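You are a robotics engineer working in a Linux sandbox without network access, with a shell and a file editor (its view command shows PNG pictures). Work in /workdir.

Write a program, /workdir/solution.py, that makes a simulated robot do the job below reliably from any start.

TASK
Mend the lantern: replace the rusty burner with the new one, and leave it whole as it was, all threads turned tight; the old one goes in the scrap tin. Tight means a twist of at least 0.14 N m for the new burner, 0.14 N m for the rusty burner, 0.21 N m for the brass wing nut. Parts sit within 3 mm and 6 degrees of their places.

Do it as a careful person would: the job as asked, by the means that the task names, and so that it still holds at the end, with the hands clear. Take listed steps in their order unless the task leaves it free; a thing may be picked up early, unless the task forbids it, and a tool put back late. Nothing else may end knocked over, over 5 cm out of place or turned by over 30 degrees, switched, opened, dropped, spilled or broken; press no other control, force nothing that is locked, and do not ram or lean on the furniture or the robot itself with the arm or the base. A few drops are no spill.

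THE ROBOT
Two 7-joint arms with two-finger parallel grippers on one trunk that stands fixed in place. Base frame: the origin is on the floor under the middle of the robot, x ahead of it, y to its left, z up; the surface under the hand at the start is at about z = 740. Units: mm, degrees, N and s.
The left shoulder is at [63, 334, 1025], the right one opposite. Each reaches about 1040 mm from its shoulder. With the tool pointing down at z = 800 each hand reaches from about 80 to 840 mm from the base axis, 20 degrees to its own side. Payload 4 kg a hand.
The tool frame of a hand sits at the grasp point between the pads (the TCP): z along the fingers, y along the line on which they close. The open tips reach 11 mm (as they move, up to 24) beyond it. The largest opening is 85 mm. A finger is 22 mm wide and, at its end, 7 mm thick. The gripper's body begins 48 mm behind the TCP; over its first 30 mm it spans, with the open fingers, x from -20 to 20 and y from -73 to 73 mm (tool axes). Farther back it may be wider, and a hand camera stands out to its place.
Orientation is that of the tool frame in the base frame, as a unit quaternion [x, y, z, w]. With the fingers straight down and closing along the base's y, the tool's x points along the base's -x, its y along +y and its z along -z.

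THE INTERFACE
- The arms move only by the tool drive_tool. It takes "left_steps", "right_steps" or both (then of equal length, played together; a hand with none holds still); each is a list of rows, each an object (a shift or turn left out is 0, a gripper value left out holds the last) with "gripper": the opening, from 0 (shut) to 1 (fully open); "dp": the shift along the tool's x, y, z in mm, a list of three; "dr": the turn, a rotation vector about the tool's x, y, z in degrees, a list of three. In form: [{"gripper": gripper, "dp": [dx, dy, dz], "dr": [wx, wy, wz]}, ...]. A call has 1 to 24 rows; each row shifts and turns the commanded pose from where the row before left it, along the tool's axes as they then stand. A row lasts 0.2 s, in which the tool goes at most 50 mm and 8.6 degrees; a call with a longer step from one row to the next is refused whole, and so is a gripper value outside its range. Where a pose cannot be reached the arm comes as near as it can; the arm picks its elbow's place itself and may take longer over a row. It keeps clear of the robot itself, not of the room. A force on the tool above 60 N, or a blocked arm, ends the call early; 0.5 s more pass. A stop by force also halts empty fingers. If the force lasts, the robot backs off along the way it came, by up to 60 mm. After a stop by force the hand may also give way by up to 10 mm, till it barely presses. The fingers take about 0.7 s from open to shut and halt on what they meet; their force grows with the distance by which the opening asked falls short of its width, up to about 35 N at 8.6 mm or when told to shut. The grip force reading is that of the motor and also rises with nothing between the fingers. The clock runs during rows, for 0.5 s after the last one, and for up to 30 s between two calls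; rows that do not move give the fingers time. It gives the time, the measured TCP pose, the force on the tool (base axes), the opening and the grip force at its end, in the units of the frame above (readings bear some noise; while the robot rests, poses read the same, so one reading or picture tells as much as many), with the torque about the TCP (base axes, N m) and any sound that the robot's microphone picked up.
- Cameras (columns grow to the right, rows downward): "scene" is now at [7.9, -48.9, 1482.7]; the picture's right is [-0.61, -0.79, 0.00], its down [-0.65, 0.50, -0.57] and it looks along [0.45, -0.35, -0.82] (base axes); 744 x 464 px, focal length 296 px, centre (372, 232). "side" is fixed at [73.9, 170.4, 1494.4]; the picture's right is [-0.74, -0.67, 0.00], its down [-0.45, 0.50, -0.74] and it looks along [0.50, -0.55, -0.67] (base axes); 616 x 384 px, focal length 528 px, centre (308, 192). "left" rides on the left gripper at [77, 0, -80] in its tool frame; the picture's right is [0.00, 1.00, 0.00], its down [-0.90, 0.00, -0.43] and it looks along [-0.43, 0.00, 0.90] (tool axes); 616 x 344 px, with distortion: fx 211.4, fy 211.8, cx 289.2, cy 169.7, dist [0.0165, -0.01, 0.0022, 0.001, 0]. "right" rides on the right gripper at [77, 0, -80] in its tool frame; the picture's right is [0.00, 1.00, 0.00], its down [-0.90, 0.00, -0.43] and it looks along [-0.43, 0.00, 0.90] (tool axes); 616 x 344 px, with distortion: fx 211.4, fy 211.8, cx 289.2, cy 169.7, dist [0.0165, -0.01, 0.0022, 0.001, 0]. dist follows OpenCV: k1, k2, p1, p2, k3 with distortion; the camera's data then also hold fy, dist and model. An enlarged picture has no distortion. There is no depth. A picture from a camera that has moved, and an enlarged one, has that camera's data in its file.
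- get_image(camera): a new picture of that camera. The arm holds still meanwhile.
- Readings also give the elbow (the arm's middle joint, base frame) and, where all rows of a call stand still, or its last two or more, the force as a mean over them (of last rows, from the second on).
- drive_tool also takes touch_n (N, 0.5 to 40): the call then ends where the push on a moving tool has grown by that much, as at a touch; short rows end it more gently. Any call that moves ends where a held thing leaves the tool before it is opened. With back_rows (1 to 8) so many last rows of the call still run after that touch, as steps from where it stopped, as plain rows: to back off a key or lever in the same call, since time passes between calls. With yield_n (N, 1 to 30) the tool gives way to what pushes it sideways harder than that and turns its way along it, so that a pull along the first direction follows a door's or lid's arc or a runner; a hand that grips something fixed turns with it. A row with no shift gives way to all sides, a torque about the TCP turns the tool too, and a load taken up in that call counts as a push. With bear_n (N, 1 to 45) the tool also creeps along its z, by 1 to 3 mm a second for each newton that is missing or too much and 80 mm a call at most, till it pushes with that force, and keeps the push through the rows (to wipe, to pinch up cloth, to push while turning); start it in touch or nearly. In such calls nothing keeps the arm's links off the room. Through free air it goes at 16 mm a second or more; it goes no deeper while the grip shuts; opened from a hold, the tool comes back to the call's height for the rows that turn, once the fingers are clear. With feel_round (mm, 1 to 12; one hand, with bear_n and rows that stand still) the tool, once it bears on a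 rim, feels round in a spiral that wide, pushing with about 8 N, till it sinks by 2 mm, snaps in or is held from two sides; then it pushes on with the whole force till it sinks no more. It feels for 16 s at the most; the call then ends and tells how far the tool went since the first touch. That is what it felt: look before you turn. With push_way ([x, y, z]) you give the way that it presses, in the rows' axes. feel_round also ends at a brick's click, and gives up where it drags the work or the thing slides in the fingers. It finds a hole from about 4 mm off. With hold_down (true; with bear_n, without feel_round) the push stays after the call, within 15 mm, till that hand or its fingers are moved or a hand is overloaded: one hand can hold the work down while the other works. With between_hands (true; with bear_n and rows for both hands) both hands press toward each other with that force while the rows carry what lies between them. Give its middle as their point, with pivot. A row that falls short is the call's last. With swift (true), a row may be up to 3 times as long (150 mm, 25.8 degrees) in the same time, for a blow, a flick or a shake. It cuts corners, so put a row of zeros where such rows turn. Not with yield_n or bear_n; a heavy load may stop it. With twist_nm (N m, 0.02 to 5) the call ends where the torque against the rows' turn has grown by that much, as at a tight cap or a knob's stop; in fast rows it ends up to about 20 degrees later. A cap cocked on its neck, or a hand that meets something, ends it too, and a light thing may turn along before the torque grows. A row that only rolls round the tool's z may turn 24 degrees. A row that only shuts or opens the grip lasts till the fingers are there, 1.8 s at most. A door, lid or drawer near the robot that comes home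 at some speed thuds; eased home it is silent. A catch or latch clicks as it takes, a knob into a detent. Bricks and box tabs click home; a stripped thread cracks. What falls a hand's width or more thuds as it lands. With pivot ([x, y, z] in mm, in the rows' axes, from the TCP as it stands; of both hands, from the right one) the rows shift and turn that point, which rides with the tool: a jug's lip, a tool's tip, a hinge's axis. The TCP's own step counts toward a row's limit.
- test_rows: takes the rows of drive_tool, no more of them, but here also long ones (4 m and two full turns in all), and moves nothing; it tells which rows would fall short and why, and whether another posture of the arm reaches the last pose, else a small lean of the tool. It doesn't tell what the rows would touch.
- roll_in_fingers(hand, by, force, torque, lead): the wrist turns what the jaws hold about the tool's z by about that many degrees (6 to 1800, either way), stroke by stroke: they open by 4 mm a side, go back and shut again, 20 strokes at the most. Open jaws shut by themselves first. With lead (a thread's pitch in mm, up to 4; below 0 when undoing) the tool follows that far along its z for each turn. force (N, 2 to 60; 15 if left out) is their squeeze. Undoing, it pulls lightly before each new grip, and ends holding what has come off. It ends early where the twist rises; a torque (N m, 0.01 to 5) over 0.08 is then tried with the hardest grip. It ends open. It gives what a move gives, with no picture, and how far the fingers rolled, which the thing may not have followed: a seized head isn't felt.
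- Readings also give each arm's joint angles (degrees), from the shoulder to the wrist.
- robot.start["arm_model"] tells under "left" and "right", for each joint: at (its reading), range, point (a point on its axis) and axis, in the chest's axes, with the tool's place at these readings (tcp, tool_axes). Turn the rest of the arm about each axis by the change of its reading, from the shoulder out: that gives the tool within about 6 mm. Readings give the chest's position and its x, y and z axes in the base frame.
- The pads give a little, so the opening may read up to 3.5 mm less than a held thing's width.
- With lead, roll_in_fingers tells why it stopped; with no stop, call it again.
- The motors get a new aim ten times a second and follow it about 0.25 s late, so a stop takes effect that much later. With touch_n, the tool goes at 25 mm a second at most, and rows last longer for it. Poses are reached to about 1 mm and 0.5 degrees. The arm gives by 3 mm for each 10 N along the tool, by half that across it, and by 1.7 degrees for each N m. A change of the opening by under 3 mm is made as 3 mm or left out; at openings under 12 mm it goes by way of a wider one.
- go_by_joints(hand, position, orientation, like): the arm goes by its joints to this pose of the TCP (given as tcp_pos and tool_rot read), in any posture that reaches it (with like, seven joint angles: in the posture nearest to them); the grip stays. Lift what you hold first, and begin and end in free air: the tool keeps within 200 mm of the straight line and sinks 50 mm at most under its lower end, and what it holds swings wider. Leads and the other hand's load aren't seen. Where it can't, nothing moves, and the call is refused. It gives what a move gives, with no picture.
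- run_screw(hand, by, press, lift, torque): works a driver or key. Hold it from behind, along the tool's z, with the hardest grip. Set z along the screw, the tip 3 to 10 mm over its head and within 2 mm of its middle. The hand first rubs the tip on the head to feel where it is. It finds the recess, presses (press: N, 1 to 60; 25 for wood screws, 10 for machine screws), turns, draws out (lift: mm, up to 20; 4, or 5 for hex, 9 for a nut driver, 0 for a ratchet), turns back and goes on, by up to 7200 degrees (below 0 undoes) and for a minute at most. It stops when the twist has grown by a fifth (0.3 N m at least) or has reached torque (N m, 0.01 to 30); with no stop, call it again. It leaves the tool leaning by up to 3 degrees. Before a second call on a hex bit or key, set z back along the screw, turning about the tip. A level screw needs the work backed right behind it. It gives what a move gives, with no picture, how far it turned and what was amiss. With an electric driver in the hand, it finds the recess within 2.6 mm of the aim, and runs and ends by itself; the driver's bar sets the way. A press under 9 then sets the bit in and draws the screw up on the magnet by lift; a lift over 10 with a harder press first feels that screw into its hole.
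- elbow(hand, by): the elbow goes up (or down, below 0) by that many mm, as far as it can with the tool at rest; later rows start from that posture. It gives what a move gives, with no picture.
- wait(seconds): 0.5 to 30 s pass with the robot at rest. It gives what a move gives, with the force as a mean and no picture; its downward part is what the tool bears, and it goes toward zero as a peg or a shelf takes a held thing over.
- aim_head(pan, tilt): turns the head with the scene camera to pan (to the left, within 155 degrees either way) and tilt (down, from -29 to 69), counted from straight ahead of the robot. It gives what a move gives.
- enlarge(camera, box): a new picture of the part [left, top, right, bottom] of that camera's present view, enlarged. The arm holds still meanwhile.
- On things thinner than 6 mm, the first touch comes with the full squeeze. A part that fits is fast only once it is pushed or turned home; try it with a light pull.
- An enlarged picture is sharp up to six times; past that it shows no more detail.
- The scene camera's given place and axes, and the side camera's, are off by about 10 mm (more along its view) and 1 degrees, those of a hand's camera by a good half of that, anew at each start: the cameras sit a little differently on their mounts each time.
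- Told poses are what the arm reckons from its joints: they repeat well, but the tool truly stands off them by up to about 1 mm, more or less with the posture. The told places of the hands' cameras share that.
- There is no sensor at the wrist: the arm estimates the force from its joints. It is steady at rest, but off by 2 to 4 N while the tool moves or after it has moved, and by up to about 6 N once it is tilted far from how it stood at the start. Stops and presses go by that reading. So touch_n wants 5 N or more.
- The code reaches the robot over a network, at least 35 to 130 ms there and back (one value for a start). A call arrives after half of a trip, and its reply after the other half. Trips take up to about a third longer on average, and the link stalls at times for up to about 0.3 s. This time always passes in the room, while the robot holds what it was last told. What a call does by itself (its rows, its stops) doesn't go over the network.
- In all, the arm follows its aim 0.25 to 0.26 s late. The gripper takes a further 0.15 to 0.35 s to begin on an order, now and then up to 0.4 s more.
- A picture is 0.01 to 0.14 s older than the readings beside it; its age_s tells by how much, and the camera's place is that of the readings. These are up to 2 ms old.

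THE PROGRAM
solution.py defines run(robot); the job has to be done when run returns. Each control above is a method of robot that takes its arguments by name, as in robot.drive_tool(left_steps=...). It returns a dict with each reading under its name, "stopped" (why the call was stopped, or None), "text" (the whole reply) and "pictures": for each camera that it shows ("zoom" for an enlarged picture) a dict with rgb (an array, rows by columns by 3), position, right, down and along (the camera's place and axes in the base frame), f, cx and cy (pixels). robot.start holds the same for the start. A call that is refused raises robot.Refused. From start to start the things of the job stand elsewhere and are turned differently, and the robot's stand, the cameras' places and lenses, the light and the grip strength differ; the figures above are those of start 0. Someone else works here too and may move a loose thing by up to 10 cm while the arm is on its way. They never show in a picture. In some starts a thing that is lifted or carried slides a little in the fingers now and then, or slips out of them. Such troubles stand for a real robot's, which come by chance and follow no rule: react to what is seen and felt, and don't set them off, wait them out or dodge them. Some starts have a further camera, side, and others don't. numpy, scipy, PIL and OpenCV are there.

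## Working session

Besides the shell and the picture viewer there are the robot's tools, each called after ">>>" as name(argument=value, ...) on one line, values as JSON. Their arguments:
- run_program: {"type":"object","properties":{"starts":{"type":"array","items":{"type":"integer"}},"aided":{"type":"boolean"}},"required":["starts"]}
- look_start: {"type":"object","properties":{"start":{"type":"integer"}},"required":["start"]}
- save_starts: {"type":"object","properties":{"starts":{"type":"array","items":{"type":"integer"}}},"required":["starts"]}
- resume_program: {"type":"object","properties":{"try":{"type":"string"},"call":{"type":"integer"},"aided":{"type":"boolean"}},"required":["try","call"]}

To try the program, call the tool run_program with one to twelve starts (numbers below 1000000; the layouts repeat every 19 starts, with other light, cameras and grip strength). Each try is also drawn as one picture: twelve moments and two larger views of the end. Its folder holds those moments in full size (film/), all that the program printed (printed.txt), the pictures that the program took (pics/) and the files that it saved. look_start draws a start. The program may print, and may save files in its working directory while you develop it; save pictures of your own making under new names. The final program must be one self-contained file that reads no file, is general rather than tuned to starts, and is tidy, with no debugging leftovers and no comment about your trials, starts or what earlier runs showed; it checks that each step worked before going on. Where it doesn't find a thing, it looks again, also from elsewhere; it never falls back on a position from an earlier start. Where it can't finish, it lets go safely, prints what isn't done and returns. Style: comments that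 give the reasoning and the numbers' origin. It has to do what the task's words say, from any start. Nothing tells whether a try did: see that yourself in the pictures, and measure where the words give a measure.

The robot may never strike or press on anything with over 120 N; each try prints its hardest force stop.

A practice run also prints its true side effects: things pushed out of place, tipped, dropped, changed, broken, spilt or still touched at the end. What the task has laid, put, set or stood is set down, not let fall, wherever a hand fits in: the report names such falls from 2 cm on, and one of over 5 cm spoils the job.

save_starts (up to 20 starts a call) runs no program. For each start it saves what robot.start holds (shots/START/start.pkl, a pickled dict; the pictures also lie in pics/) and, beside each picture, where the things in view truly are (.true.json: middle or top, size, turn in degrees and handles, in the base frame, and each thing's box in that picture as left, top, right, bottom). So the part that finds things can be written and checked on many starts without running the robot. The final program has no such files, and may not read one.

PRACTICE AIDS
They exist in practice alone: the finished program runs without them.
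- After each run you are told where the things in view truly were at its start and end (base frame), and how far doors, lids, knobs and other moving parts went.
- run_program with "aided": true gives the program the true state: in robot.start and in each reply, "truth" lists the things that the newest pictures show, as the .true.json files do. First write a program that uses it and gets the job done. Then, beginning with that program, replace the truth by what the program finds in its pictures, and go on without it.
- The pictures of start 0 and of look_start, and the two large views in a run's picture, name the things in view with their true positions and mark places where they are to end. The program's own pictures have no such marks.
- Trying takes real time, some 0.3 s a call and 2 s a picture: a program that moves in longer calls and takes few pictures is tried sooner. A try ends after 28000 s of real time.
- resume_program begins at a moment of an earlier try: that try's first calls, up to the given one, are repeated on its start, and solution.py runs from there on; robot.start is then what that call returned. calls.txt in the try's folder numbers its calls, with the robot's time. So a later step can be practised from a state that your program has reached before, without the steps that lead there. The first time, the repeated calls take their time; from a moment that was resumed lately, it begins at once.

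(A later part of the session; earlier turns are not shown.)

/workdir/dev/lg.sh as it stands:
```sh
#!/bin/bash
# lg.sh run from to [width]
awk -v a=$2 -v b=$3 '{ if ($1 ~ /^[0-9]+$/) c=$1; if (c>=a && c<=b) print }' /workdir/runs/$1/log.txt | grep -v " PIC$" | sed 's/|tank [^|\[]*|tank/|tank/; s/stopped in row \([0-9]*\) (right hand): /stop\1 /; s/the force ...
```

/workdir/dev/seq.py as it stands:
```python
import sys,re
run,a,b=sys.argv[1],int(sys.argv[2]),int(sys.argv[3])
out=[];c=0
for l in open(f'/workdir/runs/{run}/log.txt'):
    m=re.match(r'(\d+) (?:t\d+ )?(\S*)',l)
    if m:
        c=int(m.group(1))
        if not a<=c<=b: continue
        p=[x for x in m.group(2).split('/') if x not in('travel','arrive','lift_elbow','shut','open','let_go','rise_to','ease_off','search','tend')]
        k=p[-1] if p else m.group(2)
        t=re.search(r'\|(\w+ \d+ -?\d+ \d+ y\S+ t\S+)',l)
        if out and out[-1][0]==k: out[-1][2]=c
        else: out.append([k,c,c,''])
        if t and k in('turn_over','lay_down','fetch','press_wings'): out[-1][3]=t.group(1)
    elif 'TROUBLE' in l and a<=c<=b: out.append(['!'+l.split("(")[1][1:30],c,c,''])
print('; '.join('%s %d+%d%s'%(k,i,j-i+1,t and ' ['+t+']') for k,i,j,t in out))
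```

>>> run_program(starts=[114,115,116,117,118,119,120,121,122,123,124,125], aided=true)

```text
start 114: the program ran to its end; ended at 1071 s after 509 calls; force stops 0; side effects: none; picture: runs/059_start114/film.png
truly, at the start (base frame, mm): lantern tank middle [519.0, -271.0, 820.0], turned -95.0 degrees; globe cup middle [519.0, -271.0, 805.0], turned -95.0 degrees; glass globe middle [519.0, -271.0, 842.0], turned -95.0 degrees; lantern hood middle [519.0, -271.0, 913.0], turned -95.0 degrees; new burner middle [530.0, -48.0, 759.0], turned -162.0 degrees; brass wing nut middle [524.0, -211.0, 896.0], turned -95.0 degrees; brass wing nut middle [514.0, -331.0, 896.0], turned -95.0 degrees; rusty burner middle [519.0, -271.0, 802.0], turned -95.0 degrees; scrap tin top [575.0, -450.0, 744.0], turned -90.0 degrees; scrap tin middle [575.0, -450.0, 757.0], turned -90.0 degrees; fork bracket middle [510.0, 292.0, 802.0], turned -90.0 degrees; fork bracket middle [585.0, 292.0, 802.0], turned -90.0 degrees
truly, at the end (base frame, mm): lantern tank middle [519.0, -271.0, 820.0], turned -94.0 degrees; globe cup middle [519.0, -271.0, 805.0], turned -94.0 degrees; glass globe middle [520.0, -271.0, 842.0], turned -94.0 degrees; lantern hood middle [519.0, -271.0, 913.0], turned -94.0 degrees; new burner middle [519.0, -271.0, 802.0], turned -8.0 degrees; brass wing nut middle [523.0, -211.0, 896.0], turned -1.0 degrees; brass wing nut middle [515.0, -331.0, 896.0], turned 10.0 degrees; rusty burner middle [575.0, -449.0, 763.0], turned 169.0 degrees; scrap tin top [575.0, -450.0, 744.0], turned -90.0 degrees; fork bracket middle [510.0, 292.0, 802.0], turned -90.0 degrees; scrap tin middle [575.0, -450.0, 757.0], turned -90.0 degrees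; fork bracket middle [585.0, 292.0, 802.0], turned -90.0 degrees
The lantern is whole again with the new burner in it, and the rusty one is in the scrap tin.

start 115: the program ran to its end; ended at 1041 s after 516 calls; force stops 0; side effects: none; picture: runs/059_start115/film.png
truly, at the start (base frame, mm): lantern tank middle [627.0, -209.0, 820.0], turned -107.0 degrees; globe cup middle [627.0, -209.0, 805.0], turned -107.0 degrees; glass globe middle [627.0, -209.0, 842.0], turned -107.0 degrees; lantern hood middle [627.0, -209.0, 913.0], turned -107.0 degrees; new burner middle [419.0, 105.0, 759.0], turned 17.0 degrees; brass wing nut middle [645.0, -151.0, 896.0], turned -107.0 degrees; brass wing nut middle [610.0, -266.0, 896.0], turned -107.0 degrees; rusty burner middle [627.0, -209.0, 802.0], turned -107.0 degrees; scrap tin top [575.0, -400.0, 744.0], turned -90.0 degrees; scrap tin middle [575.0, -400.0, 757.0], turned -90.0 degrees
truly, at the end (base frame, mm): lantern tank middle [628.0, -209.0, 820.0], turned -107.0 degrees; globe cup middle [628.0, -209.0, 805.0], turned -107.0 degrees; glass globe middle [627.0, -208.0, 842.0], turned -107.0 degrees; lantern hood middle [627.0, -208.0, 913.0], turned -107.0 degrees; new burner middle [628.0, -209.0, 802.0], turned -38.0 degrees; brass wing nut middle [645.0, -151.0, 896.0], turned 9.0 degrees; brass wing nut middle [610.0, -266.0, 896.0], turned -2.0 degrees; rusty burner middle [576.0, -399.0, 763.0], turned -13.0 degrees; scrap tin top [575.0, -400.0, 744.0], turned -90.0 degrees; scrap tin middle [575.0, -400.0, 757.0], turned -90.0 degrees; fork bracket middle [510.0, 342.0, 802.0], turned -90.0 degrees; lantern leaflet middle [873.0, -359.0, 873.0], turned -86.0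 degrees; fork bracket middle [585.0, 342.0, 802.0], turned -90.0 degrees
The lantern is whole again with the new burner in it, and the rusty one is in the scrap tin.

start 116: the program ran to its end; ended at 1068 s after 506 calls; force stops 0; side effects: none; picture: runs/059_start116/film.png
truly, at the start (base frame, mm): lantern tank middle [585.0, -230.0, 820.0], turned -75.0 degrees; globe cup middle [585.0, -230.0, 805.0], turned -75.0 degrees; glass globe middle [585.0, -230.0, 842.0], turned -75.0 degrees; lantern hood middle [585.0, -230.0, 913.0], turned -75.0 degrees; new burner middle [554.0, 35.0, 759.0], turned 68.0 degrees; brass wing nut middle [570.0, -172.0, 896.0], turned -75.0 degrees; brass wing nut middle [601.0, -288.0, 896.0], turned -75.0 degrees; rusty burner middle [585.0, -230.0, 802.0], turned -75.0 degrees; scrap tin top [575.0, -450.0, 744.0], turned -90.0 degrees
truly, at the end (base frame, mm): lantern tank middle [586.0, -230.0, 820.0], turned -75.0 degrees; globe cup middle [586.0, -230.0, 805.0], turned -65.0 degrees; glass globe middle [587.0, -228.0, 842.0], turned -75.0 degrees; lantern hood middle [586.0, -230.0, 913.0], turned -75.0 degrees; new burner middle [586.0, -230.0, 802.0], turned -134.0 degrees; brass wing nut middle [570.0, -172.0, 896.0], turned 31.0 degrees; brass wing nut middle [601.0, -288.0, 896.0], turned 25.0 degrees; rusty burner middle [576.0, -450.0, 763.0], turned 171.0 degrees; scrap tin top [575.0, -450.0, 744.0], turned -90.0 degrees; fork bracket middle [510.0, 292.0, 802.0], turned -90.0 degrees; fork bracket middle [585.0, 292.0, 802.0], turned -90.0 degrees; scrap tin middle [575.0, -450.0, 757.0], turned -90.0 degrees; lantern leaflet middle [817.0, -558.0, 873.0], turned -95.0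 degrees
The lantern is whole again with the new burner in it, and the rusty one is in the scrap tin.

start 117: the program ran to its end; ended at 1050 s after 515 calls; force stops 0; side effects: none; picture: runs/059_start117/film.png
truly, at the start (base frame, mm): lantern tank middle [695.0, -172.0, 820.0], turned -50.0 degrees; globe cup middle [695.0, -172.0, 805.0], turned -50.0 degrees; glass globe middle [695.0, -172.0, 842.0], turned -50.0 degrees; lantern hood middle [695.0, -172.0, 913.0], turned -50.0 degrees; new burner middle [656.0, -19.0, 759.0], turned -176.0 degrees; brass wing nut middle [657.0, -126.0, 896.0], turned -50.0 degrees; brass wing nut middle [734.0, -218.0, 896.0], turned -50.0 degrees; rusty burner middle [695.0, -172.0, 802.0], turned -50.0 degrees; scrap tin top [625.0, -400.0, 744.0], turned -90.0 degrees
truly, at the end (base frame, mm): lantern tank middle [696.0, -170.0, 820.0], turned -50.0 degrees; globe cup middle [695.0, -171.0, 805.0], turned -50.0 degrees; glass globe middle [695.0, -170.0, 842.0], turned -50.0 degrees; lantern hood middle [696.0, -170.0, 913.0], turned -49.0 degrees; new burner middle [696.0, -170.0, 802.0], turned 21.0 degrees; brass wing nut middle [657.0, -125.0, 896.0], turned 53.0 degrees; brass wing nut middle [735.0, -216.0, 896.0], turned 50.0 degrees; rusty burner middle [625.0, -400.0, 763.0], turned 173.0 degrees; scrap tin top [625.0, -400.0, 744.0], turned -90.0 degrees; fork bracket middle [560.0, 342.0, 802.0], turned -90.0 degrees; scrap tin middle [625.0, -400.0, 757.0], turned -90.0 degrees; fork bracket middle [635.0, 342.0, 802.0], turned -90.0 degrees; lantern leaflet middle [936.0, -423.0, 873.0], turned -91.0 degrees
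The lantern is whole again with the new burner in it, and the rusty one is in the scrap tin.

start 118: the program ran to its end; ended at 1035 s after 500 calls; force stops 0; side effects: none; picture: runs/059_start118/film.png
truly, at the start (base frame, mm): lantern tank middle [595.0, -103.0, 820.0], turned -135.0 degrees; globe cup middle [595.0, -103.0, 805.0], turned -135.0 degrees; glass globe middle [595.0, -103.0, 842.0], turned -135.0 degrees; lantern hood middle [595.0, -103.0, 913.0], turned -135.0 degrees; new burner middle [725.0, 55.0, 759.0], turned -63.0 degrees; brass wing nut middle [637.0, -60.0, 896.0], turned -135.0 degrees; brass wing nut middle [553.0, -146.0, 896.0], turned -135.0 degrees; rusty burner middle [595.0, -103.0, 802.0], turned -135.0 degrees; scrap tin top [564.0, -305.0, 744.0], turned 140.0 degrees; fork bracket middle [510.0, 342.0, 802.0], turned -90.0 degrees; fork bracket middle [585.0, 342.0, 802.0], turned -90.0 degrees; scrap tin middle [564.0, -305.0, 757.0], turned 140.0 degrees
truly, at the end (base frame, mm): lantern tank middle [596.0, -104.0, 820.0], turned -136.0 degrees; globe cup middle [595.0, -103.0, 805.0], turned -123.0 degrees; glass globe middle [595.0, -103.0, 842.0], turned -136.0 degrees; lantern hood middle [595.0, -103.0, 913.0], turned -135.0 degrees; new burner middle [596.0, -104.0, 802.0], turned -146.0 degrees; brass wing nut middle [638.0, -62.0, 896.0], turned -16.0 degrees; brass wing nut middle [553.0, -146.0, 896.0], turned -25.0 degrees; rusty burner middle [564.0, -305.0, 763.0], turned 35.0 degrees; scrap tin top [564.0, -305.0, 744.0], turned 140.0 degrees; fork bracket middle [510.0, 342.0, 802.0], turned -90.0 degrees; scrap tin middle [564.0, -305.0, 757.0], turned 140.0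 degrees; fork bracket middle [585.0, 342.0, 802.0], turned -90.0 degrees
The lantern is whole again with the new burner in it, and the rusty one is in the scrap tin.

start 119: the program ran to its end; ended at 1065 s after 516 calls; force stops 0; side effects: none; picture: runs/059_start119/film.png
truly, at the start (base frame, mm): lantern tank middle [590.0, -231.0, 820.0], turned -88.0 degrees; globe cup middle [590.0, -231.0, 805.0], turned -88.0 degrees; glass globe middle [590.0, -231.0, 842.0], turned -88.0 degrees; lantern hood middle [590.0, -231.0, 913.0], turned -88.0 degrees; new burner middle [498.0, -89.0, 759.0], turned -169.0 degrees; brass wing nut middle [588.0, -171.0, 896.0], turned -88.0 degrees; brass wing nut middle [593.0, -291.0, 896.0], turned -88.0 degrees; rusty burner middle [590.0, -231.0, 802.0], turned -88.0 degrees; scrap tin top [575.0, -400.0, 744.0], turned -90.0 degrees; scrap tin middle [575.0, -400.0, 757.0], turned -90.0 degrees
truly, at the end (base frame, mm): lantern tank middle [591.0, -230.0, 820.0], turned -88.0 degrees; globe cup middle [591.0, -231.0, 805.0], turned -88.0 degrees; glass globe middle [591.0, -230.0, 842.0], turned -88.0 degrees; lantern hood middle [591.0, -230.0, 913.0], turned -88.0 degrees; new burner middle [591.0, -230.0, 802.0], turned -23.0 degrees; brass wing nut middle [589.0, -170.0, 896.0], turned 5.0 degrees; brass wing nut middle [593.0, -290.0, 896.0], turned 26.0 degrees; rusty burner middle [576.0, -399.0, 763.0], turned 168.0 degrees; scrap tin top [575.0, -400.0, 744.0], turned -90.0 degrees; scrap tin middle [575.0, -400.0, 757.0], turned -90.0 degrees; fork bracket middle [510.0, 342.0, 802.0], turned -90.0 degrees; fork bracket middle [585.0, 342.0, 802.0], turned -90.0 degrees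; lantern leaflet middle [844.0, -422.0, 873.0], turned -91.0 degrees
The lantern is whole again with the new burner in it, and the rusty one is in the scrap tin.

start 120: the program ran to its end; ended at 1066 s after 501 calls; force stops 0; side effects: none; picture: runs/059_start120/film.png
truly, at the start (base frame, mm): lantern tank middle [703.0, -140.0, 820.0], turned -80.0 degrees; globe cup middle [703.0, -140.0, 805.0], turned -80.0 degrees; glass globe middle [703.0, -140.0, 842.0], turned -80.0 degrees; lantern hood middle [703.0, -140.0, 913.0], turned -80.0 degrees; new burner middle [636.0, -314.0, 759.0], turned 145.0 degrees; brass wing nut middle [693.0, -81.0, 896.0], turned -80.0 degrees; brass wing nut middle [714.0, -199.0, 896.0], turned -80.0 degrees; rusty burner middle [703.0, -140.0, 802.0], turned -80.0 degrees; scrap tin top [675.0, -450.0, 744.0], turned -90.0 degrees; scrap tin middle [675.0, -450.0, 757.0], turned -90.0 degrees; fork bracket middle [610.0, 292.0, 802.0], turned -90.0 degrees; fork bracket middle [685.0, 293.0, 802.0], turned -90.0 degrees
truly, at the end (base frame, mm): lantern tank middle [702.0, -140.0, 820.0], turned -80.0 degrees; globe cup middle [702.0, -139.0, 805.0], turned -79.0 degrees; glass globe middle [702.0, -139.0, 842.0], turned -80.0 degrees; lantern hood middle [703.0, -140.0, 913.0], turned -80.0 degrees; new burner middle [702.0, -140.0, 802.0], turned -18.0 degrees; brass wing nut middle [692.0, -81.0, 896.0], turned 12.0 degrees; brass wing nut middle [713.0, -199.0, 896.0], turned 31.0 degrees; rusty burner middle [676.0, -449.0, 763.0], turned 168.0 degrees; scrap tin top [675.0, -450.0, 744.0], turned -90.0 degrees; fork bracket middle [610.0, 292.0, 802.0], turned -90.0 degrees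; fork bracket middle [685.0, 293.0, 802.0], turned -90.0 degrees; lantern leaflet middle [864.0, -459.0, 873.0], turned -95.0 degrees; scrap tin middle [675.0, -450.0, 757.0], turned -90.0 degrees
The lantern is whole again with the new burner in it, and the rusty one is in the scrap tin.

start 121: the program ran to its end; ended at 1059 s after 508 calls; force stops 0; side effects: none; picture: runs/059_start121/film.png
truly, at the start (base frame, mm): lantern tank middle [553.0, -148.0, 820.0], turned -123.0 degrees; globe cup middle [553.0, -148.0, 805.0], turned -123.0 degrees; glass globe middle [553.0, -148.0, 842.0], turned -123.0 degrees; lantern hood middle [553.0, -148.0, 913.0], turned -123.0 degrees; new burner middle [550.0, 121.0, 759.0], turned 106.0 degrees; brass wing nut middle [586.0, -98.0, 896.0], turned -123.0 degrees; brass wing nut middle [520.0, -198.0, 896.0], turned -123.0 degrees; rusty burner middle [553.0, -148.0, 802.0], turned -123.0 degrees; scrap tin top [575.0, -400.0, 744.0], turned -90.0 degrees; scrap tin middle [575.0, -400.0, 757.0], turned -90.0 degrees; fork bracket middle [510.0, 342.0, 802.0], turned -90.0 degrees; fork bracket middle [585.0, 342.0, 802.0], turned -90.0 degrees
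truly, at the end (base frame, mm): lantern tank middle [555.0, -148.0, 820.0], turned -123.0 degrees; globe cup middle [555.0, -147.0, 805.0], turned -111.0 degrees; glass globe middle [554.0, -147.0, 842.0], turned -118.0 degrees; lantern hood middle [555.0, -147.0, 913.0], turned -123.0 degrees; new burner middle [555.0, -148.0, 802.0], turned 35.0 degrees; brass wing nut middle [588.0, -97.0, 896.0], turned 5.0 degrees; brass wing nut middle [523.0, -198.0, 896.0], turned -38.0 degrees; rusty burner middle [576.0, -399.0, 763.0], turned -9.0 degrees; scrap tin top [575.0, -400.0, 744.0], turned -90.0 degrees; fork bracket middle [510.0, 342.0, 802.0], turned -90.0 degrees; lantern leaflet middle [788.0, -332.0, 873.0], turned -88.0 degrees; fork bracket middle [585.0, 342.0, 802.0], turned -90.0 degrees; scrap tin middle [575.0, -400.0, 757.0], turned -90.0 degrees
The lantern is whole again with the new burner in it, and the rusty one is in the scrap tin.

start 122: the program ran to its end; ended at 1076 s after 515 calls; force stops 0; side effects: none; picture: runs/059_start122/film.png
truly, at the start (base frame, mm): lantern tank middle [516.0, -273.0, 820.0], turned -72.0 degrees; globe cup middle [516.0, -273.0, 805.0], turned -72.0 degrees; glass globe middle [516.0, -273.0, 842.0], turned -72.0 degrees; lantern hood middle [516.0, -273.0, 913.0], turned -72.0 degrees; new burner middle [676.0, -110.0, 759.0], turned 75.0 degrees; brass wing nut middle [497.0, -216.0, 896.0], turned -72.0 degrees; brass wing nut middle [535.0, -330.0, 896.0], turned -72.0 degrees; rusty burner middle [516.0, -273.0, 802.0], turned -72.0 degrees; scrap tin top [625.0, -450.0, 744.0], turned -90.0 degrees; scrap tin middle [625.0, -450.0, 757.0], turned -90.0 degrees
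truly, at the end (base frame, mm): lantern tank middle [516.0, -273.0, 820.0], turned -72.0 degrees; globe cup middle [516.0, -273.0, 805.0], turned -71.0 degrees; glass globe middle [517.0, -273.0, 842.0], turned -71.0 degrees; lantern hood middle [517.0, -273.0, 913.0], turned -72.0 degrees; new burner middle [516.0, -273.0, 802.0], turned -110.0 degrees; brass wing nut middle [497.0, -216.0, 896.0], turned 5.0 degrees; brass wing nut middle [535.0, -330.0, 896.0], turned 40.0 degrees; rusty burner middle [626.0, -450.0, 763.0], turned 168.0 degrees; scrap tin top [625.0, -450.0, 744.0], turned -90.0 degrees; fork bracket middle [560.0, 292.0, 802.0], turned -90.0 degrees; scrap tin middle [625.0, -450.0, 757.0], turned -90.0 degrees; fork bracket middle [635.0, 292.0, 802.0], turned -90.0 degrees
The lantern is whole again with the new burner in it, and the rusty one is in the scrap tin.

start 123: the program ran to its end; ended at 1053 s after 514 calls; force stops 0; side effects: none; picture: runs/059_start123/film.png
truly, at the start (base frame, mm): lantern tank middle [641.0, -157.0, 820.0], turned -130.0 degrees; globe cup middle [641.0, -157.0, 805.0], turned -130.0 degrees; glass globe middle [641.0, -157.0, 842.0], turned -130.0 degrees; lantern hood middle [641.0, -157.0, 913.0], turned -130.0 degrees; new burner middle [500.0, 49.0, 759.0], turned -82.0 degrees; brass wing nut middle [680.0, -111.0, 896.0], turned -130.0 degrees; brass wing nut middle [602.0, -202.0, 896.0], turned -130.0 degrees; rusty burner middle [641.0, -157.0, 802.0], turned -130.0 degrees; scrap tin top [575.0, -400.0, 744.0], turned -90.0 degrees; scrap tin middle [575.0, -400.0, 757.0], turned -90.0 degrees; fork bracket middle [510.0, 342.0, 802.0], turned -90.0 degrees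; fork bracket middle [585.0, 342.0, 802.0], turned -90.0 degrees
truly, at the end (base frame, mm): lantern tank middle [642.0, -158.0, 820.0], turned -131.0 degrees; globe cup middle [642.0, -158.0, 805.0], turned -130.0 degrees; glass globe middle [642.0, -158.0, 842.0], turned -130.0 degrees; lantern hood middle [642.0, -158.0, 913.0], turned -131.0 degrees; new burner middle [642.0, -158.0, 802.0], turned -160.0 degrees; brass wing nut middle [681.0, -113.0, 896.0], turned -26.0 degrees; brass wing nut middle [603.0, -204.0, 896.0], turned -31.0 degrees; rusty burner middle [575.0, -399.0, 763.0], turned -10.0 degrees; scrap tin top [575.0, -400.0, 744.0], turned -90.0 degrees; fork bracket middle [510.0, 342.0, 802.0], turned -90.0 degrees; fork bracket middle [585.0, 342.0, 802.0], turned -90.0 degrees; scrap tin middle [575.0, -400.0, 757.0], turned -90.0 degrees; lantern leaflet middle [787.0, -512.0, 873.0], turned -95.0 degrees
The lantern is whole again with the new burner in it, and the rusty one is in the scrap tin.

start 124: the program ran to its end; ended at 1119 s after 547 calls; force stops 0; side effects: none; picture: runs/059_start124/film.png
truly, at the start (base frame, mm): lantern tank middle [723.0, -153.0, 820.0], turned -12.0 degrees; globe cup middle [723.0, -153.0, 805.0], turned -12.0 degrees; glass globe middle [723.0, -153.0, 842.0], turned -12.0 degrees; lantern hood middle [723.0, -153.0, 913.0], turned -12.0 degrees; new burner middle [681.0, 55.0, 759.0], turned 151.0 degrees; brass wing nut middle [665.0, -141.0, 896.0], turned -12.0 degrees; brass wing nut middle [782.0, -165.0, 896.0], turned -12.0 degrees; rusty burner middle [723.0, -153.0, 802.0], turned -12.0 degrees; scrap tin top [675.0, -400.0, 744.0], turned -90.0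 degrees; scrap tin middle [675.0, -400.0, 757.0], turned -90.0 degrees; fork bracket middle [610.0, 342.0, 802.0], turned -90.0 degrees
truly, at the end (base frame, mm): lantern tank middle [724.0, -153.0, 820.0], turned -11.0 degrees; globe cup middle [724.0, -153.0, 805.0], turned -9.0 degrees; glass globe middle [724.0, -153.0, 842.0], turned -83.0 degrees; lantern hood middle [724.0, -153.0, 913.0], turned -12.0 degrees; new burner middle [724.0, -153.0, 802.0], turned 27.0 degrees; brass wing nut middle [665.0, -142.0, 896.0], turned 85.0 degrees; brass wing nut middle [782.0, -164.0, 896.0], turned 76.0 degrees; rusty burner middle [675.0, -399.0, 763.0], turned 168.0 degrees; scrap tin top [675.0, -400.0, 744.0], turned -90.0 degrees; scrap tin middle [675.0, -400.0, 757.0], turned -90.0 degrees; fork bracket middle [610.0, 342.0, 802.0], turned -90.0 degrees; fork bracket middle [685.0, 343.0, 802.0], turned -90.0 degrees
! 209 the part slipped out of the fingers
! 225 the part slipped out of the fingers
The lantern is whole again with the new burner in it, and the rusty one is in the scrap tin.

start 125: the program ran to its end; ended at 1139 s after 557 calls; force stops 0; side effects: none; picture: runs/059_start125/film.png
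truly, at the start (base frame, mm): lantern tank middle [478.0, -89.0, 820.0], turned -84.0 degrees; globe cup middle [478.0, -89.0, 805.0], turned -84.0 degrees; glass globe middle [478.0, -89.0, 842.0], turned -84.0 degrees; lantern hood middle [478.0, -89.0, 913.0], turned -84.0 degrees; new burner middle [511.0, 48.0, 759.0], turned -74.0 degrees; brass wing nut middle [472.0, -30.0, 896.0], turned -84.0 degrees; brass wing nut middle [485.0, -149.0, 896.0], turned -84.0 degrees; rusty burner middle [478.0, -89.0, 802.0], turned -84.0 degrees; scrap tin top [662.0, -250.0, 744.0], turned 30.0 degrees; scrap tin middle [662.0, -250.0, 757.0], turned 30.0 degrees
truly, at the end (base frame, mm): lantern tank middle [478.0, -88.0, 820.0], turned -83.0 degrees; globe cup middle [479.0, -88.0, 805.0], turned -83.0 degrees; glass globe middle [479.0, -88.0, 842.0], turned -83.0 degrees; lantern hood middle [479.0, -89.0, 913.0], turned -83.0 degrees; new burner middle [478.0, -88.0, 802.0], turned 150.0 degrees; brass wing nut middle [471.0, -29.0, 896.0], turned 17.0 degrees; brass wing nut middle [486.0, -148.0, 896.0], turned 14.0 degrees; rusty burner middle [662.0, -250.0, 763.0], turned 108.0 degrees; scrap tin top [662.0, -250.0, 744.0], turned 30.0 degrees; fork bracket middle [510.0, 342.0, 802.0], turned -90.0 degrees; fork bracket middle [585.0, 342.0, 802.0], turned -90.0 degrees; scrap tin middle [662.0, -250.0, 757.0], turned 30.0 degrees
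! 427 the near wing nut is held askew
The lantern is whole again with the new burner in it, and the rusty one is in the scrap tin.
```

```bash
cd /workdir && dev/lg.sh 059_start124 196 240 170; echo; python dev/seq.py 059_start125 415 480
```

```text
196 t434 park/set_down R8 [411.1 -500.2 789.2] b-15 F[-0 2 1] Tz0.22 w36.7 J16,-19,30,30 e-395,1370 L31 |hood 411 -500 777 y-15 t0 |tank 542 -142 820 y-15 t0 ['stop6 touc
197 t436 set_down/let_go/open R1 [410.6 -500.1 789.5] b-15 F[0 2 1] Tz0.26 w59.2 J16,-19,30,30 e-395,1371 L31 |hood 411 -500 777 y-15 t0 |tank 542 -142 820 y-15 t0 
198 t437 park/set_down R4 [410.9 -500.3 843.7] b-15 F[-0 1 1] Tz-0.02 w59.2 J20,-15,39,26 e-375,1396 L31 |hood 411 -500 777 y-15 t0 |tank 542 -142 820 y-15 t0 
   # fit confirm/on_bench hood r0.65 at [409.9 -500.0 740.0] d[-0.7 -0.1 -0.0 | -0.0 -0.0 -0.0] err -1.1 0.0 h-0.2 (t0 z740)
200 t438 go_over/hover/lift_elbow Relbow [410.4 -500.2 843.9] b-15 F[0 1 0] Tz-0.03 w59.2 J20,-15,39,26 e-375,1396 L31 |hood 411 -500 777 y-15 t0 |tank 542 -142 820 y-15 
201 t442 go_over/hover/travel R13 [541.8 -144.0 909.1] b-47 F[-0 1 1] Tz0.19 w68.4 J24,-16,63,-55 e-189,1363 L31 |globe 542 -142 842 y-15 t0 |tank 542 -142 820 y-15 t0 
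   # fit measure_lantern/on_bench lantern r0.54 at [542.0 -143.1 740.0] d[-0.0 0.0 0.0 | -0.0 -0.0 -0.1] err 0.0 -1.1 h-0.2 (t0 z740)
   # fit take_off/on_lantern globe r0.41 at [542.2 -143.3 801.0] d[0.3 -0.2 0.0 | 0.0 0.0 -0.0] err 0.2 -1.3 h-0.2 (t0 z801)
204 t444 take_off/close_on R1 [541.7 -143.8 909.1] b-47 F[-0 1 1] Tz0.20 w68.4 J24,-16,63,-55 e-189,1363 L31 |globe 542 -142 842 y-15 t0 |tank 542 -142 820 y-15 t0 
205 t447 take_off/close_on R11 [542.1 -142.8 856.8] b-47 F[0 0 0] Tz0.38 w68.4 J23,-18,56,-53 e-179,1345 L31 |globe 542 -142 842 y-15 t0 |tank 542 -142 820 y-15 t0 
206 t448 take_off/close_on/shut R1 [541.8 -143.0 857.3] b-47 F[0 0 2] Tz0.34 w56.0 J23,-18,56,-54 e-179,1346 L31 |globe 542 -143 842 y-15 t0 |tank 542 -142 820 y-15 t0 
207 t451 take_off/shed_cup R8 [541.7 -142.8 866.2] b-47 F[-0 1 -0] Tz0.11 w56.0 J23,-17,57,-54 e-181,1349 L31 |globe 542 -142 851 y-15 t0 |tank 542 -142 820 y-15 t0 
   # fit shed_cup/cup_rises None r0.42 at [541.3 -143.6 799.0] d[-0.6 -0.8 0.0 | 0.0 0.0 0.0] 
   # fit shed_cup/cup_rises None r0.29 at [542.7 -144.8 804.9] d[1.1 -1.5 -1.1 | 0.0 0.0 0.0] 
209 t452 take_off R6 [542.3 -142.6 888.9] b-47 F[2 0 -0] Tz-0.01 w45.2 J24,-16,60,-55 e-186,1357 L31 |globe 542 -143 842 y-14 t0 |tank 542 -142 820 y-15 t0 ['stop6 the he
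   # TROUBLE take_off: ('the part slipped out of the fingers',)
210 t454 recover/let_go/open R1 [542.1 -142.6 889.0] b-47 F[0 0 0] Tz0.05 w68.0 J24,-16,60,-55 e-186,1357 L31 |globe 543 -142 842 y-14 t0 |tank 542 -142 820 y-15 t0 
211 t456 recover/clear_of R5 [542.4 -141.1 941.4] b-47 F[-1 0 0] Tz0.04 w67.7 J24,-14,68,-56 e-195,1372 L31 |globe 543 -142 842 y-14 t0 |tank 542 -142 820 y-15 t0 
212 t458 recover/hover/lift_elbow Relbow [542.4 -141.4 941.4] b-47 F[1 0 0] Tz0.06 w67.7 J11,-7,66,-63 e-226,1376 L31 |globe 543 -142 842 y-14 t0 |tank 542 -142 820 y-15 
213 t458 recover/hover/travel R1 [542.0 -141.3 909.2] b-47 F[-1 0 1] Tz0.17 w68.0 J11,-7,62,-62 e-221,1368 L32 |globe 543 -142 842 y-14 t0 |tank 542 -142 820 y-15 t0 
   # fit recover/on_lantern globe r0.43 at [543.2 -143.1 801.0] d[1.1 0.2 0.0 | 0.0 0.0 -0.0] err 0.2 -1.1 h-1.2 (t0 z801)
215 t459 go_over/hover/lift_elbow Relbow [541.9 -141.4 909.2] b-47 F[-1 0 1] Tz0.18 w67.7 J11,-7,61,-62 e-221,1368 L31 |globe 543 -142 842 y-14 t0 |tank 542 -142 820 y-15
216 t461 go_over/hover/travel R3 [541.7 -143.1 909.2] b-47 F[0 1 0] Tz0.18 w67.7 J11,-7,61,-62 e-222,1369 L31 |globe 543 -142 842 y-14 t0 |tank 542 -142 820 y-15 t0 
   # fit measure_lantern/on_bench lantern r0.53 at [541.8 -143.2 740.0] d[-0.2 -0.1 0.0 | -0.0 -0.0 -0.0] err -0.2 -1.2 h-0.2 (t0 z740)
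   # fit take_off/on_lantern globe r0.42 at [543.0 -142.7 801.0] d[1.0 0.7 0.0 | 0.0 0.0 -0.0] err -0.0 -0.7 h-1.2 (t0 z801)
219 t462 take_off/close_on R1 [543.0 -142.5 908.8] b-47 F[0 1 0] Tz0.08 w67.7 J11,-7,62,-62 e-221,1368 L31 |globe 543 -142 842 y-14 t0 |tank 542 -142 820 y-15 t0 
220 t465 take_off/close_on R11 [543.4 -143.0 856.7] b-47 F[0 2 1] Tz0.21 w67.7 J11,-8,54,-61 e-212,1351 L32 |globe 543 -142 842 y-14 t0 |tank 542 -142 820 y-15 t0 
221 t466 take_off/close_on/shut R1 [543.2 -142.6 857.2] b-47 F[1 2 2] Tz0.17 w56.0 J11,-8,54,-61 e-212,1351 L31 |globe 543 -142 842 y-14 t0 |tank 542 -142 820 y-15 t0 
222 t469 take_off/shed_cup R8 [543.0 -143.0 865.5] b-47 F[-1 1 -0] Tz0.14 w56.0 J9,-7,55,-62 e-218,1355 L31 |globe 543 -142 850 y-14 t0 |tank 542 -142 820 y-15 t0 
   # fit shed_cup/cup_rises None r0.41 at [541.5 -143.9 799.0] d[-0.2 -0.9 0.0 | 0.0 0.0 0.0] 
   # fit shed_cup/cup_rises None r0.28 at [542.8 -145.1 804.7] d[1.5 -1.6 -1.3 | 0.0 0.0 0.0] 
224 t471 take_off R6 [543.5 -142.9 888.7] b-47 F[0 1 -1] Tz-0.04 w56.0 J9,-6,58,-63 e-222,1363 L31 |globe 543 -142 873 y-14 t0 |tank 542 -142 820 y-15 t0 
225 t473 park/set_down/travel R10 [450.6 -234.0 855.0] b-33 F[-0 0 0] Tz0.01 w0.0 J6,-4,41,-42 e-277,1399 L31 |globe 472 -210 781 y6 t0 |tank 542 -142 820 y-15 t0 ['stop8
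   # TROUBLE park/set_down/travel: ('the part slipped out of the fingers',)
226 t475 recover/let_go/open R1 [450.3 -233.9 854.8] b-33 F[0 -0 0] Tz-0.07 w68.0 J6,-4,41,-43 e-277,1400 L31 |globe 472 -210 781 y6 t0 |tank 542 -142 820 y-15 t0 
227 t476 recover/clear_of R5 [450.3 -234.0 907.4] b-33 F[0 -0 0] Tz0.09 w68.0 J6,-3,50,-43 e-286,1416 L31 |globe 472 -210 781 y6 t0 |tank 542 -142 820 y-15 t0 
228 t477 search/sightings/rise_to R2 [449.9 -234.5 940.3] b-33 F[-0 1 1] Tz0.11 w68.0 J6,-2,56,-44 e-292,1423 L31 |globe 472 -210 781 y6 t0 |tank 542 -142 820 y-15 t0 
229 t479 search/sightings/travel R1 [449.9 -234.1 939.4] b-33 F[0 1 0] Tz0.14 w85.1 J6,-3,56,-44 e-292,1422 L31 |globe 472 -210 781 y6 t0 |tank 542 -142 820 y-15 t0 
231 t480 search/sightings/travel R3 [456.9 -226.4 939.5] b-9 F[1 0 1] Tz0.12 w85.1 J1,-1,57,-23 e-297,1420 L31 |globe 472 -210 781 y6 t0 |tank 542 -142 820 y-15 t0 
232 t481 sightings/travel/lift_elbow Relbow [456.8 -226.3 939.8] b-9 F[1 0 1] Tz0.12 w85.1 J1,-1,57,-23 e-297,1420 L31 |globe 472 -210 781 y6 t0 |tank 542 -142 820 y-15 t
233 t482 search/sightings/travel R3 [463.4 -219.7 939.1] b14 F[-1 -0 -0] Tz0.14 w85.1 J-4,2,57,-3 e-303,1417 L31 |globe 472 -210 781 y6 t0 |tank 542 -142 820 y-15 t0 
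234 t483 sightings/travel/lift_elbow Relbow [463.0 -219.6 939.4] b14 F[-1 -0 -0] Tz0.10 w85.1 J-4,2,57,-3 e-303,1417 L31 |globe 472 -210 781 y6 t0 |tank 542 -142 820 y-15
235 t484 search/sightings/travel R3 [469.6 -212.1 940.5] b37 F[-1 1 1] Tz0.10 w85.1 J-9,4,58,18 e-310,1414 L31 |globe 472 -210 781 y6 t0 |tank 542 -142 820 y-15 t0 
236 t485 sightings/travel/lift_elbow Relbow [470.0 -212.1 939.9] b38 F[-0 1 1] Tz0.14 w85.1 J-9,4,58,18 e-310,1414 L31 |globe 472 -210 781 y6 t0 |tank 542 -142 820 y-15 t
237 t487 search/sightings/travel R3 [472.6 -209.8 868.4] b45 F[0 0 1] Tz0.11 w85.1 J-10,7,46,23 e-304,1393 L31 |globe 472 -210 781 y6 t0 |tank 542 -142 820 y-15 t0 
238 t488 sightings/travel/lift_elbow Relbow [472.4 -209.8 867.9] b45 F[0 0 0] Tz0.08 w85.1 J-10,7,46,23 e-304,1393 L31 |globe 472 -210 781 y6 t0 |tank 542 -142 820 y-15 t
   # fit sightings/at_rest globe r0.41 at [472.5 -211.1 740.0] d[0.5 -1.1 0.0 | 0.0 -0.0 0.0] err 0.5 -1.1 h-6.0 (t0 z740)
   # fit sightings/at_rest globe r0.29 at [466.6 -213.8 740.0] d[5.4 3.8 0.0 | -0.0 0.0 -47.7] err -5.4 -3.8 h-53.7 (t0 z740)
240 t490 pick_up/lift_elbow Relbow [472.4 -209.8 867.9] b45 F[0 0 0] Tz0.08 w85.1 J-10,7,46,23 e-304,1393 L31 |globe 472 -210 781 y6 t0 |tank 542 -142 820 y-15 t0 

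sightings 415+5; at_rest 420+1; pick_up 421+2; on_bench 423+1; close_on 424+3; pick_up 427+1; !the near wing nut is held ask 427+1; set_down 428+1; in_hand 429+1; set_down 430+4; on_bench 434+1; recover 435+1; clear_of 436+1; hover 437+2; on_bench 439+1; pick_up 440+2; on_bench 442+1; close_on 443+3; pick_up 446+1; put_on 447+1; in_hand 448+1; seat 449+2; put_on 451+2; turn 453+1; stroke_back 454+1; turn 455+1; stroke_back 456+1; turn 457+1; stroke_back 458+1; turn 459+1; stroke_back 460+1; turn 461+2; screw_home 463+1; stroke_back 464+1; turn 465+1; stroke_back 466+1; turn 467+1; stroke_back 468+1; turn 469+1; stroke_back 470+1; turn 471+1; stroke_back 472+1; turn 473+1; stroke_back 474+1; turn 475+1; stroke_back 476+1; turn 477+1; stroke_back 478+1; turn 479+1; stroke_back 480+1
```

>>> run_program(starts=[126,127,128,129,130,131,132], aided=true)

```text
start 126: the program ran to its end; ended at 1074 s after 535 calls; force stops 0; side effects: none; picture: runs/060_start126/film.png
truly, at the start (base frame, mm): lantern tank middle [494.0, -187.0, 820.0], turned -93.0 degrees; globe cup middle [494.0, -187.0, 805.0], turned -93.0 degrees; glass globe middle [494.0, -187.0, 842.0], turned -93.0 degrees; lantern hood middle [494.0, -187.0, 913.0], turned -93.0 degrees; new burner middle [751.0, 56.0, 759.0], turned 134.0 degrees; brass wing nut middle [498.0, -127.0, 896.0], turned -93.0 degrees; brass wing nut middle [491.0, -247.0, 896.0], turned -93.0 degrees; rusty burner middle [494.0, -187.0, 802.0], turned -93.0 degrees; scrap tin top [575.0, -400.0, 744.0], turned -90.0 degrees; scrap tin middle [575.0, -400.0, 757.0], turned -90.0 degrees
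truly, at the end (base frame, mm): lantern tank middle [495.0, -187.0, 820.0], turned -93.0 degrees; globe cup middle [495.0, -188.0, 805.0], turned -83.0 degrees; glass globe middle [496.0, -187.0, 842.0], turned -93.0 degrees; lantern hood middle [494.0, -188.0, 913.0], turned -93.0 degrees; new burner middle [495.0, -187.0, 802.0], turned -118.0 degrees; brass wing nut middle [498.0, -127.0, 896.0], turned 1.0 degrees; brass wing nut middle [491.0, -247.0, 896.0], turned 11.0 degrees; rusty burner middle [576.0, -399.0, 763.0], turned 168.0 degrees; scrap tin top [575.0, -400.0, 744.0], turned -90.0 degrees; fork bracket middle [510.0, 342.0, 802.0], turned -90.0 degrees; scrap tin middle [575.0, -400.0, 757.0], turned -90.0 degrees; fork bracket middle [585.0, 342.0, 802.0], turned -90.0 degrees; lantern leaflet middle [858.0, -316.0, 873.0], turned -83.0 degrees
The lantern is whole again with the new burner in it, and the rusty one is in the scrap tin.

start 127: the program ran to its end; ended at 1051 s after 509 calls; force stops 0; side effects: none; picture: runs/060_start127/film.png
truly, at the start (base frame, mm): lantern tank middle [481.0, -70.0, 820.0], turned -165.0 degrees; globe cup middle [481.0, -70.0, 805.0], turned -165.0 degrees; glass globe middle [481.0, -70.0, 842.0], turned -165.0 degrees; lantern hood middle [481.0, -70.0, 913.0], turned -165.0 degrees; new burner middle [612.0, -110.0, 759.0], turned -58.0 degrees; brass wing nut middle [539.0, -55.0, 896.0], turned -165.0 degrees; brass wing nut middle [423.0, -85.0, 896.0], turned -165.0 degrees; rusty burner middle [481.0, -70.0, 802.0], turned -165.0 degrees; scrap tin top [604.0, -287.0, 744.0], turned -18.0 degrees; fork bracket middle [510.0, 342.0, 802.0], turned -90.0 degrees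; fork bracket middle [585.0, 342.0, 802.0], turned -90.0 degrees; scrap tin middle [604.0, -287.0, 757.0], turned -18.0 degrees
truly, at the end (base frame, mm): lantern tank middle [481.0, -70.0, 820.0], turned -164.0 degrees; globe cup middle [481.0, -70.0, 805.0], turned -164.0 degrees; glass globe middle [480.0, -70.0, 842.0], turned -164.0 degrees; lantern hood middle [481.0, -69.0, 913.0], turned -164.0 degrees; new burner middle [481.0, -70.0, 802.0], turned -155.0 degrees; brass wing nut middle [539.0, -54.0, 896.0], turned -56.0 degrees; brass wing nut middle [423.0, -86.0, 896.0], turned -54.0 degrees; rusty burner middle [604.0, -286.0, 763.0], turned 60.0 degrees; scrap tin top [604.0, -287.0, 744.0], turned -18.0 degrees; fork bracket middle [510.0, 342.0, 802.0], turned -90.0 degrees; fork bracket middle [585.0, 342.0, 802.0], turned -90.0 degrees; scrap tin middle [604.0, -287.0, 757.0], turned -18.0 degrees
The lantern is whole again with the new burner in it, and the rusty one is in the scrap tin.

start 128: the program ran to its end; ended at 1040 s after 499 calls; force stops 0; side effects: none; picture: runs/060_start128/film.png
truly, at the start (base frame, mm): lantern tank middle [612.0, -139.0, 820.0], turned -47.0 degrees; globe cup middle [612.0, -139.0, 805.0], turned -47.0 degrees; glass globe middle [612.0, -139.0, 842.0], turned -47.0 degrees; lantern hood middle [612.0, -139.0, 913.0], turned -47.0 degrees; new burner middle [497.0, 25.0, 759.0], turned -131.0 degrees; brass wing nut middle [570.0, -95.0, 896.0], turned -47.0 degrees; brass wing nut middle [653.0, -182.0, 896.0], turned -47.0 degrees; rusty burner middle [612.0, -139.0, 802.0], turned -47.0 degrees; scrap tin top [575.0, -400.0, 744.0], turned -90.0 degrees; scrap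 tin middle [575.0, -400.0, 757.0], turned -90.0 degrees; fork bracket middle [510.0, 342.0, 802.0], turned -90.0 degrees
truly, at the end (base frame, mm): lantern tank middle [611.0, -139.0, 820.0], turned -46.0 degrees; globe cup middle [612.0, -139.0, 805.0], turned -46.0 degrees; glass globe middle [612.0, -139.0, 842.0], turned -46.0 degrees; lantern hood middle [612.0, -138.0, 913.0], turned -46.0 degrees; new burner middle [611.0, -139.0, 802.0], turned 55.0 degrees; brass wing nut middle [570.0, -96.0, 896.0], turned 55.0 degrees; brass wing nut middle [653.0, -182.0, 896.0], turned 62.0 degrees; rusty burner middle [574.0, -399.0, 763.0], turned 169.0 degrees; scrap tin top [575.0, -400.0, 744.0], turned -90.0 degrees; fork bracket middle [510.0, 342.0, 802.0], turned -90.0 degrees; fork bracket middle [585.0, 342.0, 802.0], turned -90.0 degrees; scrap tin middle [575.0, -400.0, 757.0], turned -90.0 degrees; lantern leaflet middle [791.0, -476.0, 873.0], turned -92.0 degrees
The lantern is whole again with the new burner in it, and the rusty one is in the scrap tin.

start 129: the program ran to its end; ended at 1051 s after 510 calls; force stops 0; side effects: none; picture: runs/060_start129/film.png
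truly, at the start (base frame, mm): lantern tank middle [546.0, -243.0, 820.0], turned -14.0 degrees; globe cup middle [546.0, -243.0, 805.0], turned -14.0 degrees; glass globe middle [546.0, -243.0, 842.0], turned -14.0 degrees; lantern hood middle [546.0, -243.0, 913.0], turned -14.0 degrees; new burner middle [585.0, -15.0, 759.0], turned 102.0 degrees; brass wing nut middle [488.0, -227.0, 896.0], turned -14.0 degrees; brass wing nut middle [604.0, -258.0, 896.0], turned -14.0 degrees; rusty burner middle [546.0, -243.0, 802.0], turned -14.0 degrees; scrap tin top [625.0, -500.0, 744.0], turned -90.0 degrees; fork bracket middle [560.0, 242.0, 802.0], turned -90.0 degrees; fork bracket middle [635.0, 242.0, 802.0], turned -90.0 degrees
truly, at the end (base frame, mm): lantern tank middle [546.0, -242.0, 820.0], turned -13.0 degrees; globe cup middle [546.0, -242.0, 805.0], turned -13.0 degrees; glass globe middle [547.0, -242.0, 842.0], turned -13.0 degrees; lantern hood middle [546.0, -242.0, 913.0], turned -14.0 degrees; new burner middle [546.0, -242.0, 802.0], turned -55.0 degrees; brass wing nut middle [487.0, -228.0, 896.0], turned 104.0 degrees; brass wing nut middle [604.0, -256.0, 896.0], turned 90.0 degrees; rusty burner middle [625.0, -499.0, 763.0], turned 168.0 degrees; scrap tin top [625.0, -500.0, 744.0], turned -90.0 degrees; fork bracket middle [560.0, 242.0, 802.0], turned -90.0 degrees; fork bracket middle [635.0, 242.0, 802.0], turned -90.0 degrees; scrap tin middle [625.0, -500.0, 757.0], turned -90.0 degrees; lantern leaflet middle [869.0, -502.0, 873.0], turned -89.0 degrees
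The lantern is whole again with the new burner in it, and the rusty one is in the scrap tin.

start 130: the program ran to its end; ended at 1074 s after 518 calls; force stops 0; side effects: none; picture: runs/060_start130/film.png
truly, at the start (base frame, mm): lantern tank middle [644.0, -142.0, 820.0], turned -117.0 degrees; globe cup middle [644.0, -142.0, 805.0], turned -117.0 degrees; glass globe middle [644.0, -142.0, 842.0], turned -117.0 degrees; lantern hood middle [644.0, -142.0, 913.0], turned -117.0 degrees; new burner middle [457.0, -117.0, 759.0], turned -104.0 degrees; brass wing nut middle [671.0, -89.0, 896.0], turned -117.0 degrees; brass wing nut middle [616.0, -195.0, 896.0], turned -117.0 degrees; rusty burner middle [644.0, -142.0, 802.0], turned -117.0 degrees; scrap tin top [575.0, -400.0, 744.0], turned -90.0 degrees; scrap tin middle [575.0, -400.0, 757.0], turned -90.0 degrees; fork bracket middle [510.0, 342.0, 802.0], turned -90.0 degrees; fork bracket middle [585.0, 342.0, 802.0], turned -90.0 degrees
truly, at the end (base frame, mm): lantern tank middle [643.0, -142.0, 820.0], turned -116.0 degrees; globe cup middle [643.0, -142.0, 805.0], turned -116.0 degrees; glass globe middle [642.0, -143.0, 842.0], turned -116.0 degrees; lantern hood middle [643.0, -141.0, 913.0], turned -117.0 degrees; new burner middle [643.0, -142.0, 802.0], turned -168.0 degrees; brass wing nut middle [669.0, -88.0, 896.0], turned -13.0 degrees; brass wing nut middle [616.0, -196.0, 896.0], turned 2.0 degrees; rusty burner middle [575.0, -399.0, 763.0], turned -11.0 degrees; scrap tin top [575.0, -400.0, 744.0], turned -90.0 degrees; fork bracket middle [510.0, 342.0, 802.0], turned -90.0 degrees; fork bracket middle [585.0, 342.0, 802.0], turned -90.0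 degrees; scrap tin middle [575.0, -400.0, 757.0], turned -90.0 degrees; lantern leaflet middle [862.0, -431.0, 873.0], turned -89.0 degrees
The lantern is whole again with the new burner in it, and the rusty one is in the scrap tin.

start 131: the program ran to its end; ended at 1049 s after 514 calls; force stops 0; side effects: none; picture: runs/060_start131/film.png
truly, at the start (base frame, mm): lantern tank middle [671.0, -79.0, 820.0], turned -93.0 degrees; globe cup middle [671.0, -79.0, 805.0], turned -93.0 degrees; glass globe middle [671.0, -79.0, 842.0], turned -93.0 degrees; lantern hood middle [671.0, -79.0, 913.0], turned -93.0 degrees; new burner middle [427.0, -110.0, 759.0], turned -85.0 degrees; brass wing nut middle [673.0, -19.0, 896.0], turned -93.0 degrees; brass wing nut middle [668.0, -139.0, 896.0], turned -93.0 degrees; rusty burner middle [671.0, -79.0, 802.0], turned -93.0 degrees; scrap tin top [575.0, -400.0, 744.0], turned -90.0 degrees; scrap tin middle [575.0, -400.0, 757.0], turned -90.0 degrees
truly, at the end (base frame, mm): lantern tank middle [671.0, -79.0, 820.0], turned -92.0 degrees; globe cup middle [671.0, -79.0, 805.0], turned -92.0 degrees; glass globe middle [672.0, -78.0, 842.0], turned -93.0 degrees; lantern hood middle [671.0, -79.0, 913.0], turned -93.0 degrees; new burner middle [671.0, -79.0, 802.0], turned 55.0 degrees; brass wing nut middle [674.0, -19.0, 896.0], turned -20.0 degrees; brass wing nut middle [669.0, -139.0, 896.0], turned 13.0 degrees; rusty burner middle [575.0, -399.0, 763.0], turned 168.0 degrees; scrap tin top [575.0, -400.0, 744.0], turned -90.0 degrees; fork bracket middle [510.0, 342.0, 802.0], turned -90.0 degrees; fork bracket middle [585.0, 342.0, 802.0], turned -90.0 degrees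; scrap tin middle [575.0, -400.0, 757.0], turned -90.0 degrees; lantern leaflet middle [818.0, -468.0, 873.0], turned -104.0 degrees
The lantern is whole again with the new burner in it, and the rusty one is in the scrap tin.

start 132: the program ran to its end; ended at 1058 s after 518 calls; force stops 0; side effects: none; picture: runs/060_start132/film.png
truly, at the start (base frame, mm): lantern tank middle [651.0, -242.0, 820.0], turned -102.0 degrees; globe cup middle [651.0, -242.0, 805.0], turned -102.0 degrees; glass globe middle [651.0, -242.0, 842.0], turned -102.0 degrees; lantern hood middle [651.0, -242.0, 913.0], turned -102.0 degrees; new burner middle [652.0, -47.0, 759.0], turned 108.0 degrees; brass wing nut middle [663.0, -184.0, 896.0], turned -102.0 degrees; brass wing nut middle [638.0, -301.0, 896.0], turned -102.0 degrees; rusty burner middle [651.0, -242.0, 802.0], turned -102.0 degrees; scrap tin top [625.0, -450.0, 744.0], turned -90.0 degrees; scrap tin middle [625.0, -450.0, 757.0], turned -90.0 degrees
truly, at the end (base frame, mm): lantern tank middle [651.0, -243.0, 820.0], turned -102.0 degrees; globe cup middle [650.0, -243.0, 805.0], turned -102.0 degrees; glass globe middle [650.0, -243.0, 842.0], turned -102.0 degrees; lantern hood middle [651.0, -243.0, 913.0], turned -102.0 degrees; new burner middle [651.0, -243.0, 802.0], turned 74.0 degrees; brass wing nut middle [663.0, -184.0, 896.0], turned 1.0 degrees; brass wing nut middle [638.0, -302.0, 896.0], turned -17.0 degrees; rusty burner middle [626.0, -450.0, 763.0], turned -13.0 degrees; scrap tin top [625.0, -450.0, 744.0], turned -90.0 degrees; fork bracket middle [560.0, 292.0, 802.0], turned -90.0 degrees; scrap tin middle [625.0, -450.0, 757.0], turned -90.0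 degrees; lantern leaflet middle [927.0, -402.0, 873.0], turned -88.0 degrees; fork bracket middle [635.0, 293.0, 802.0], turned -90.0 degrees
The lantern is whole again with the new burner in it, and the rusty one is in the scrap tin.
```

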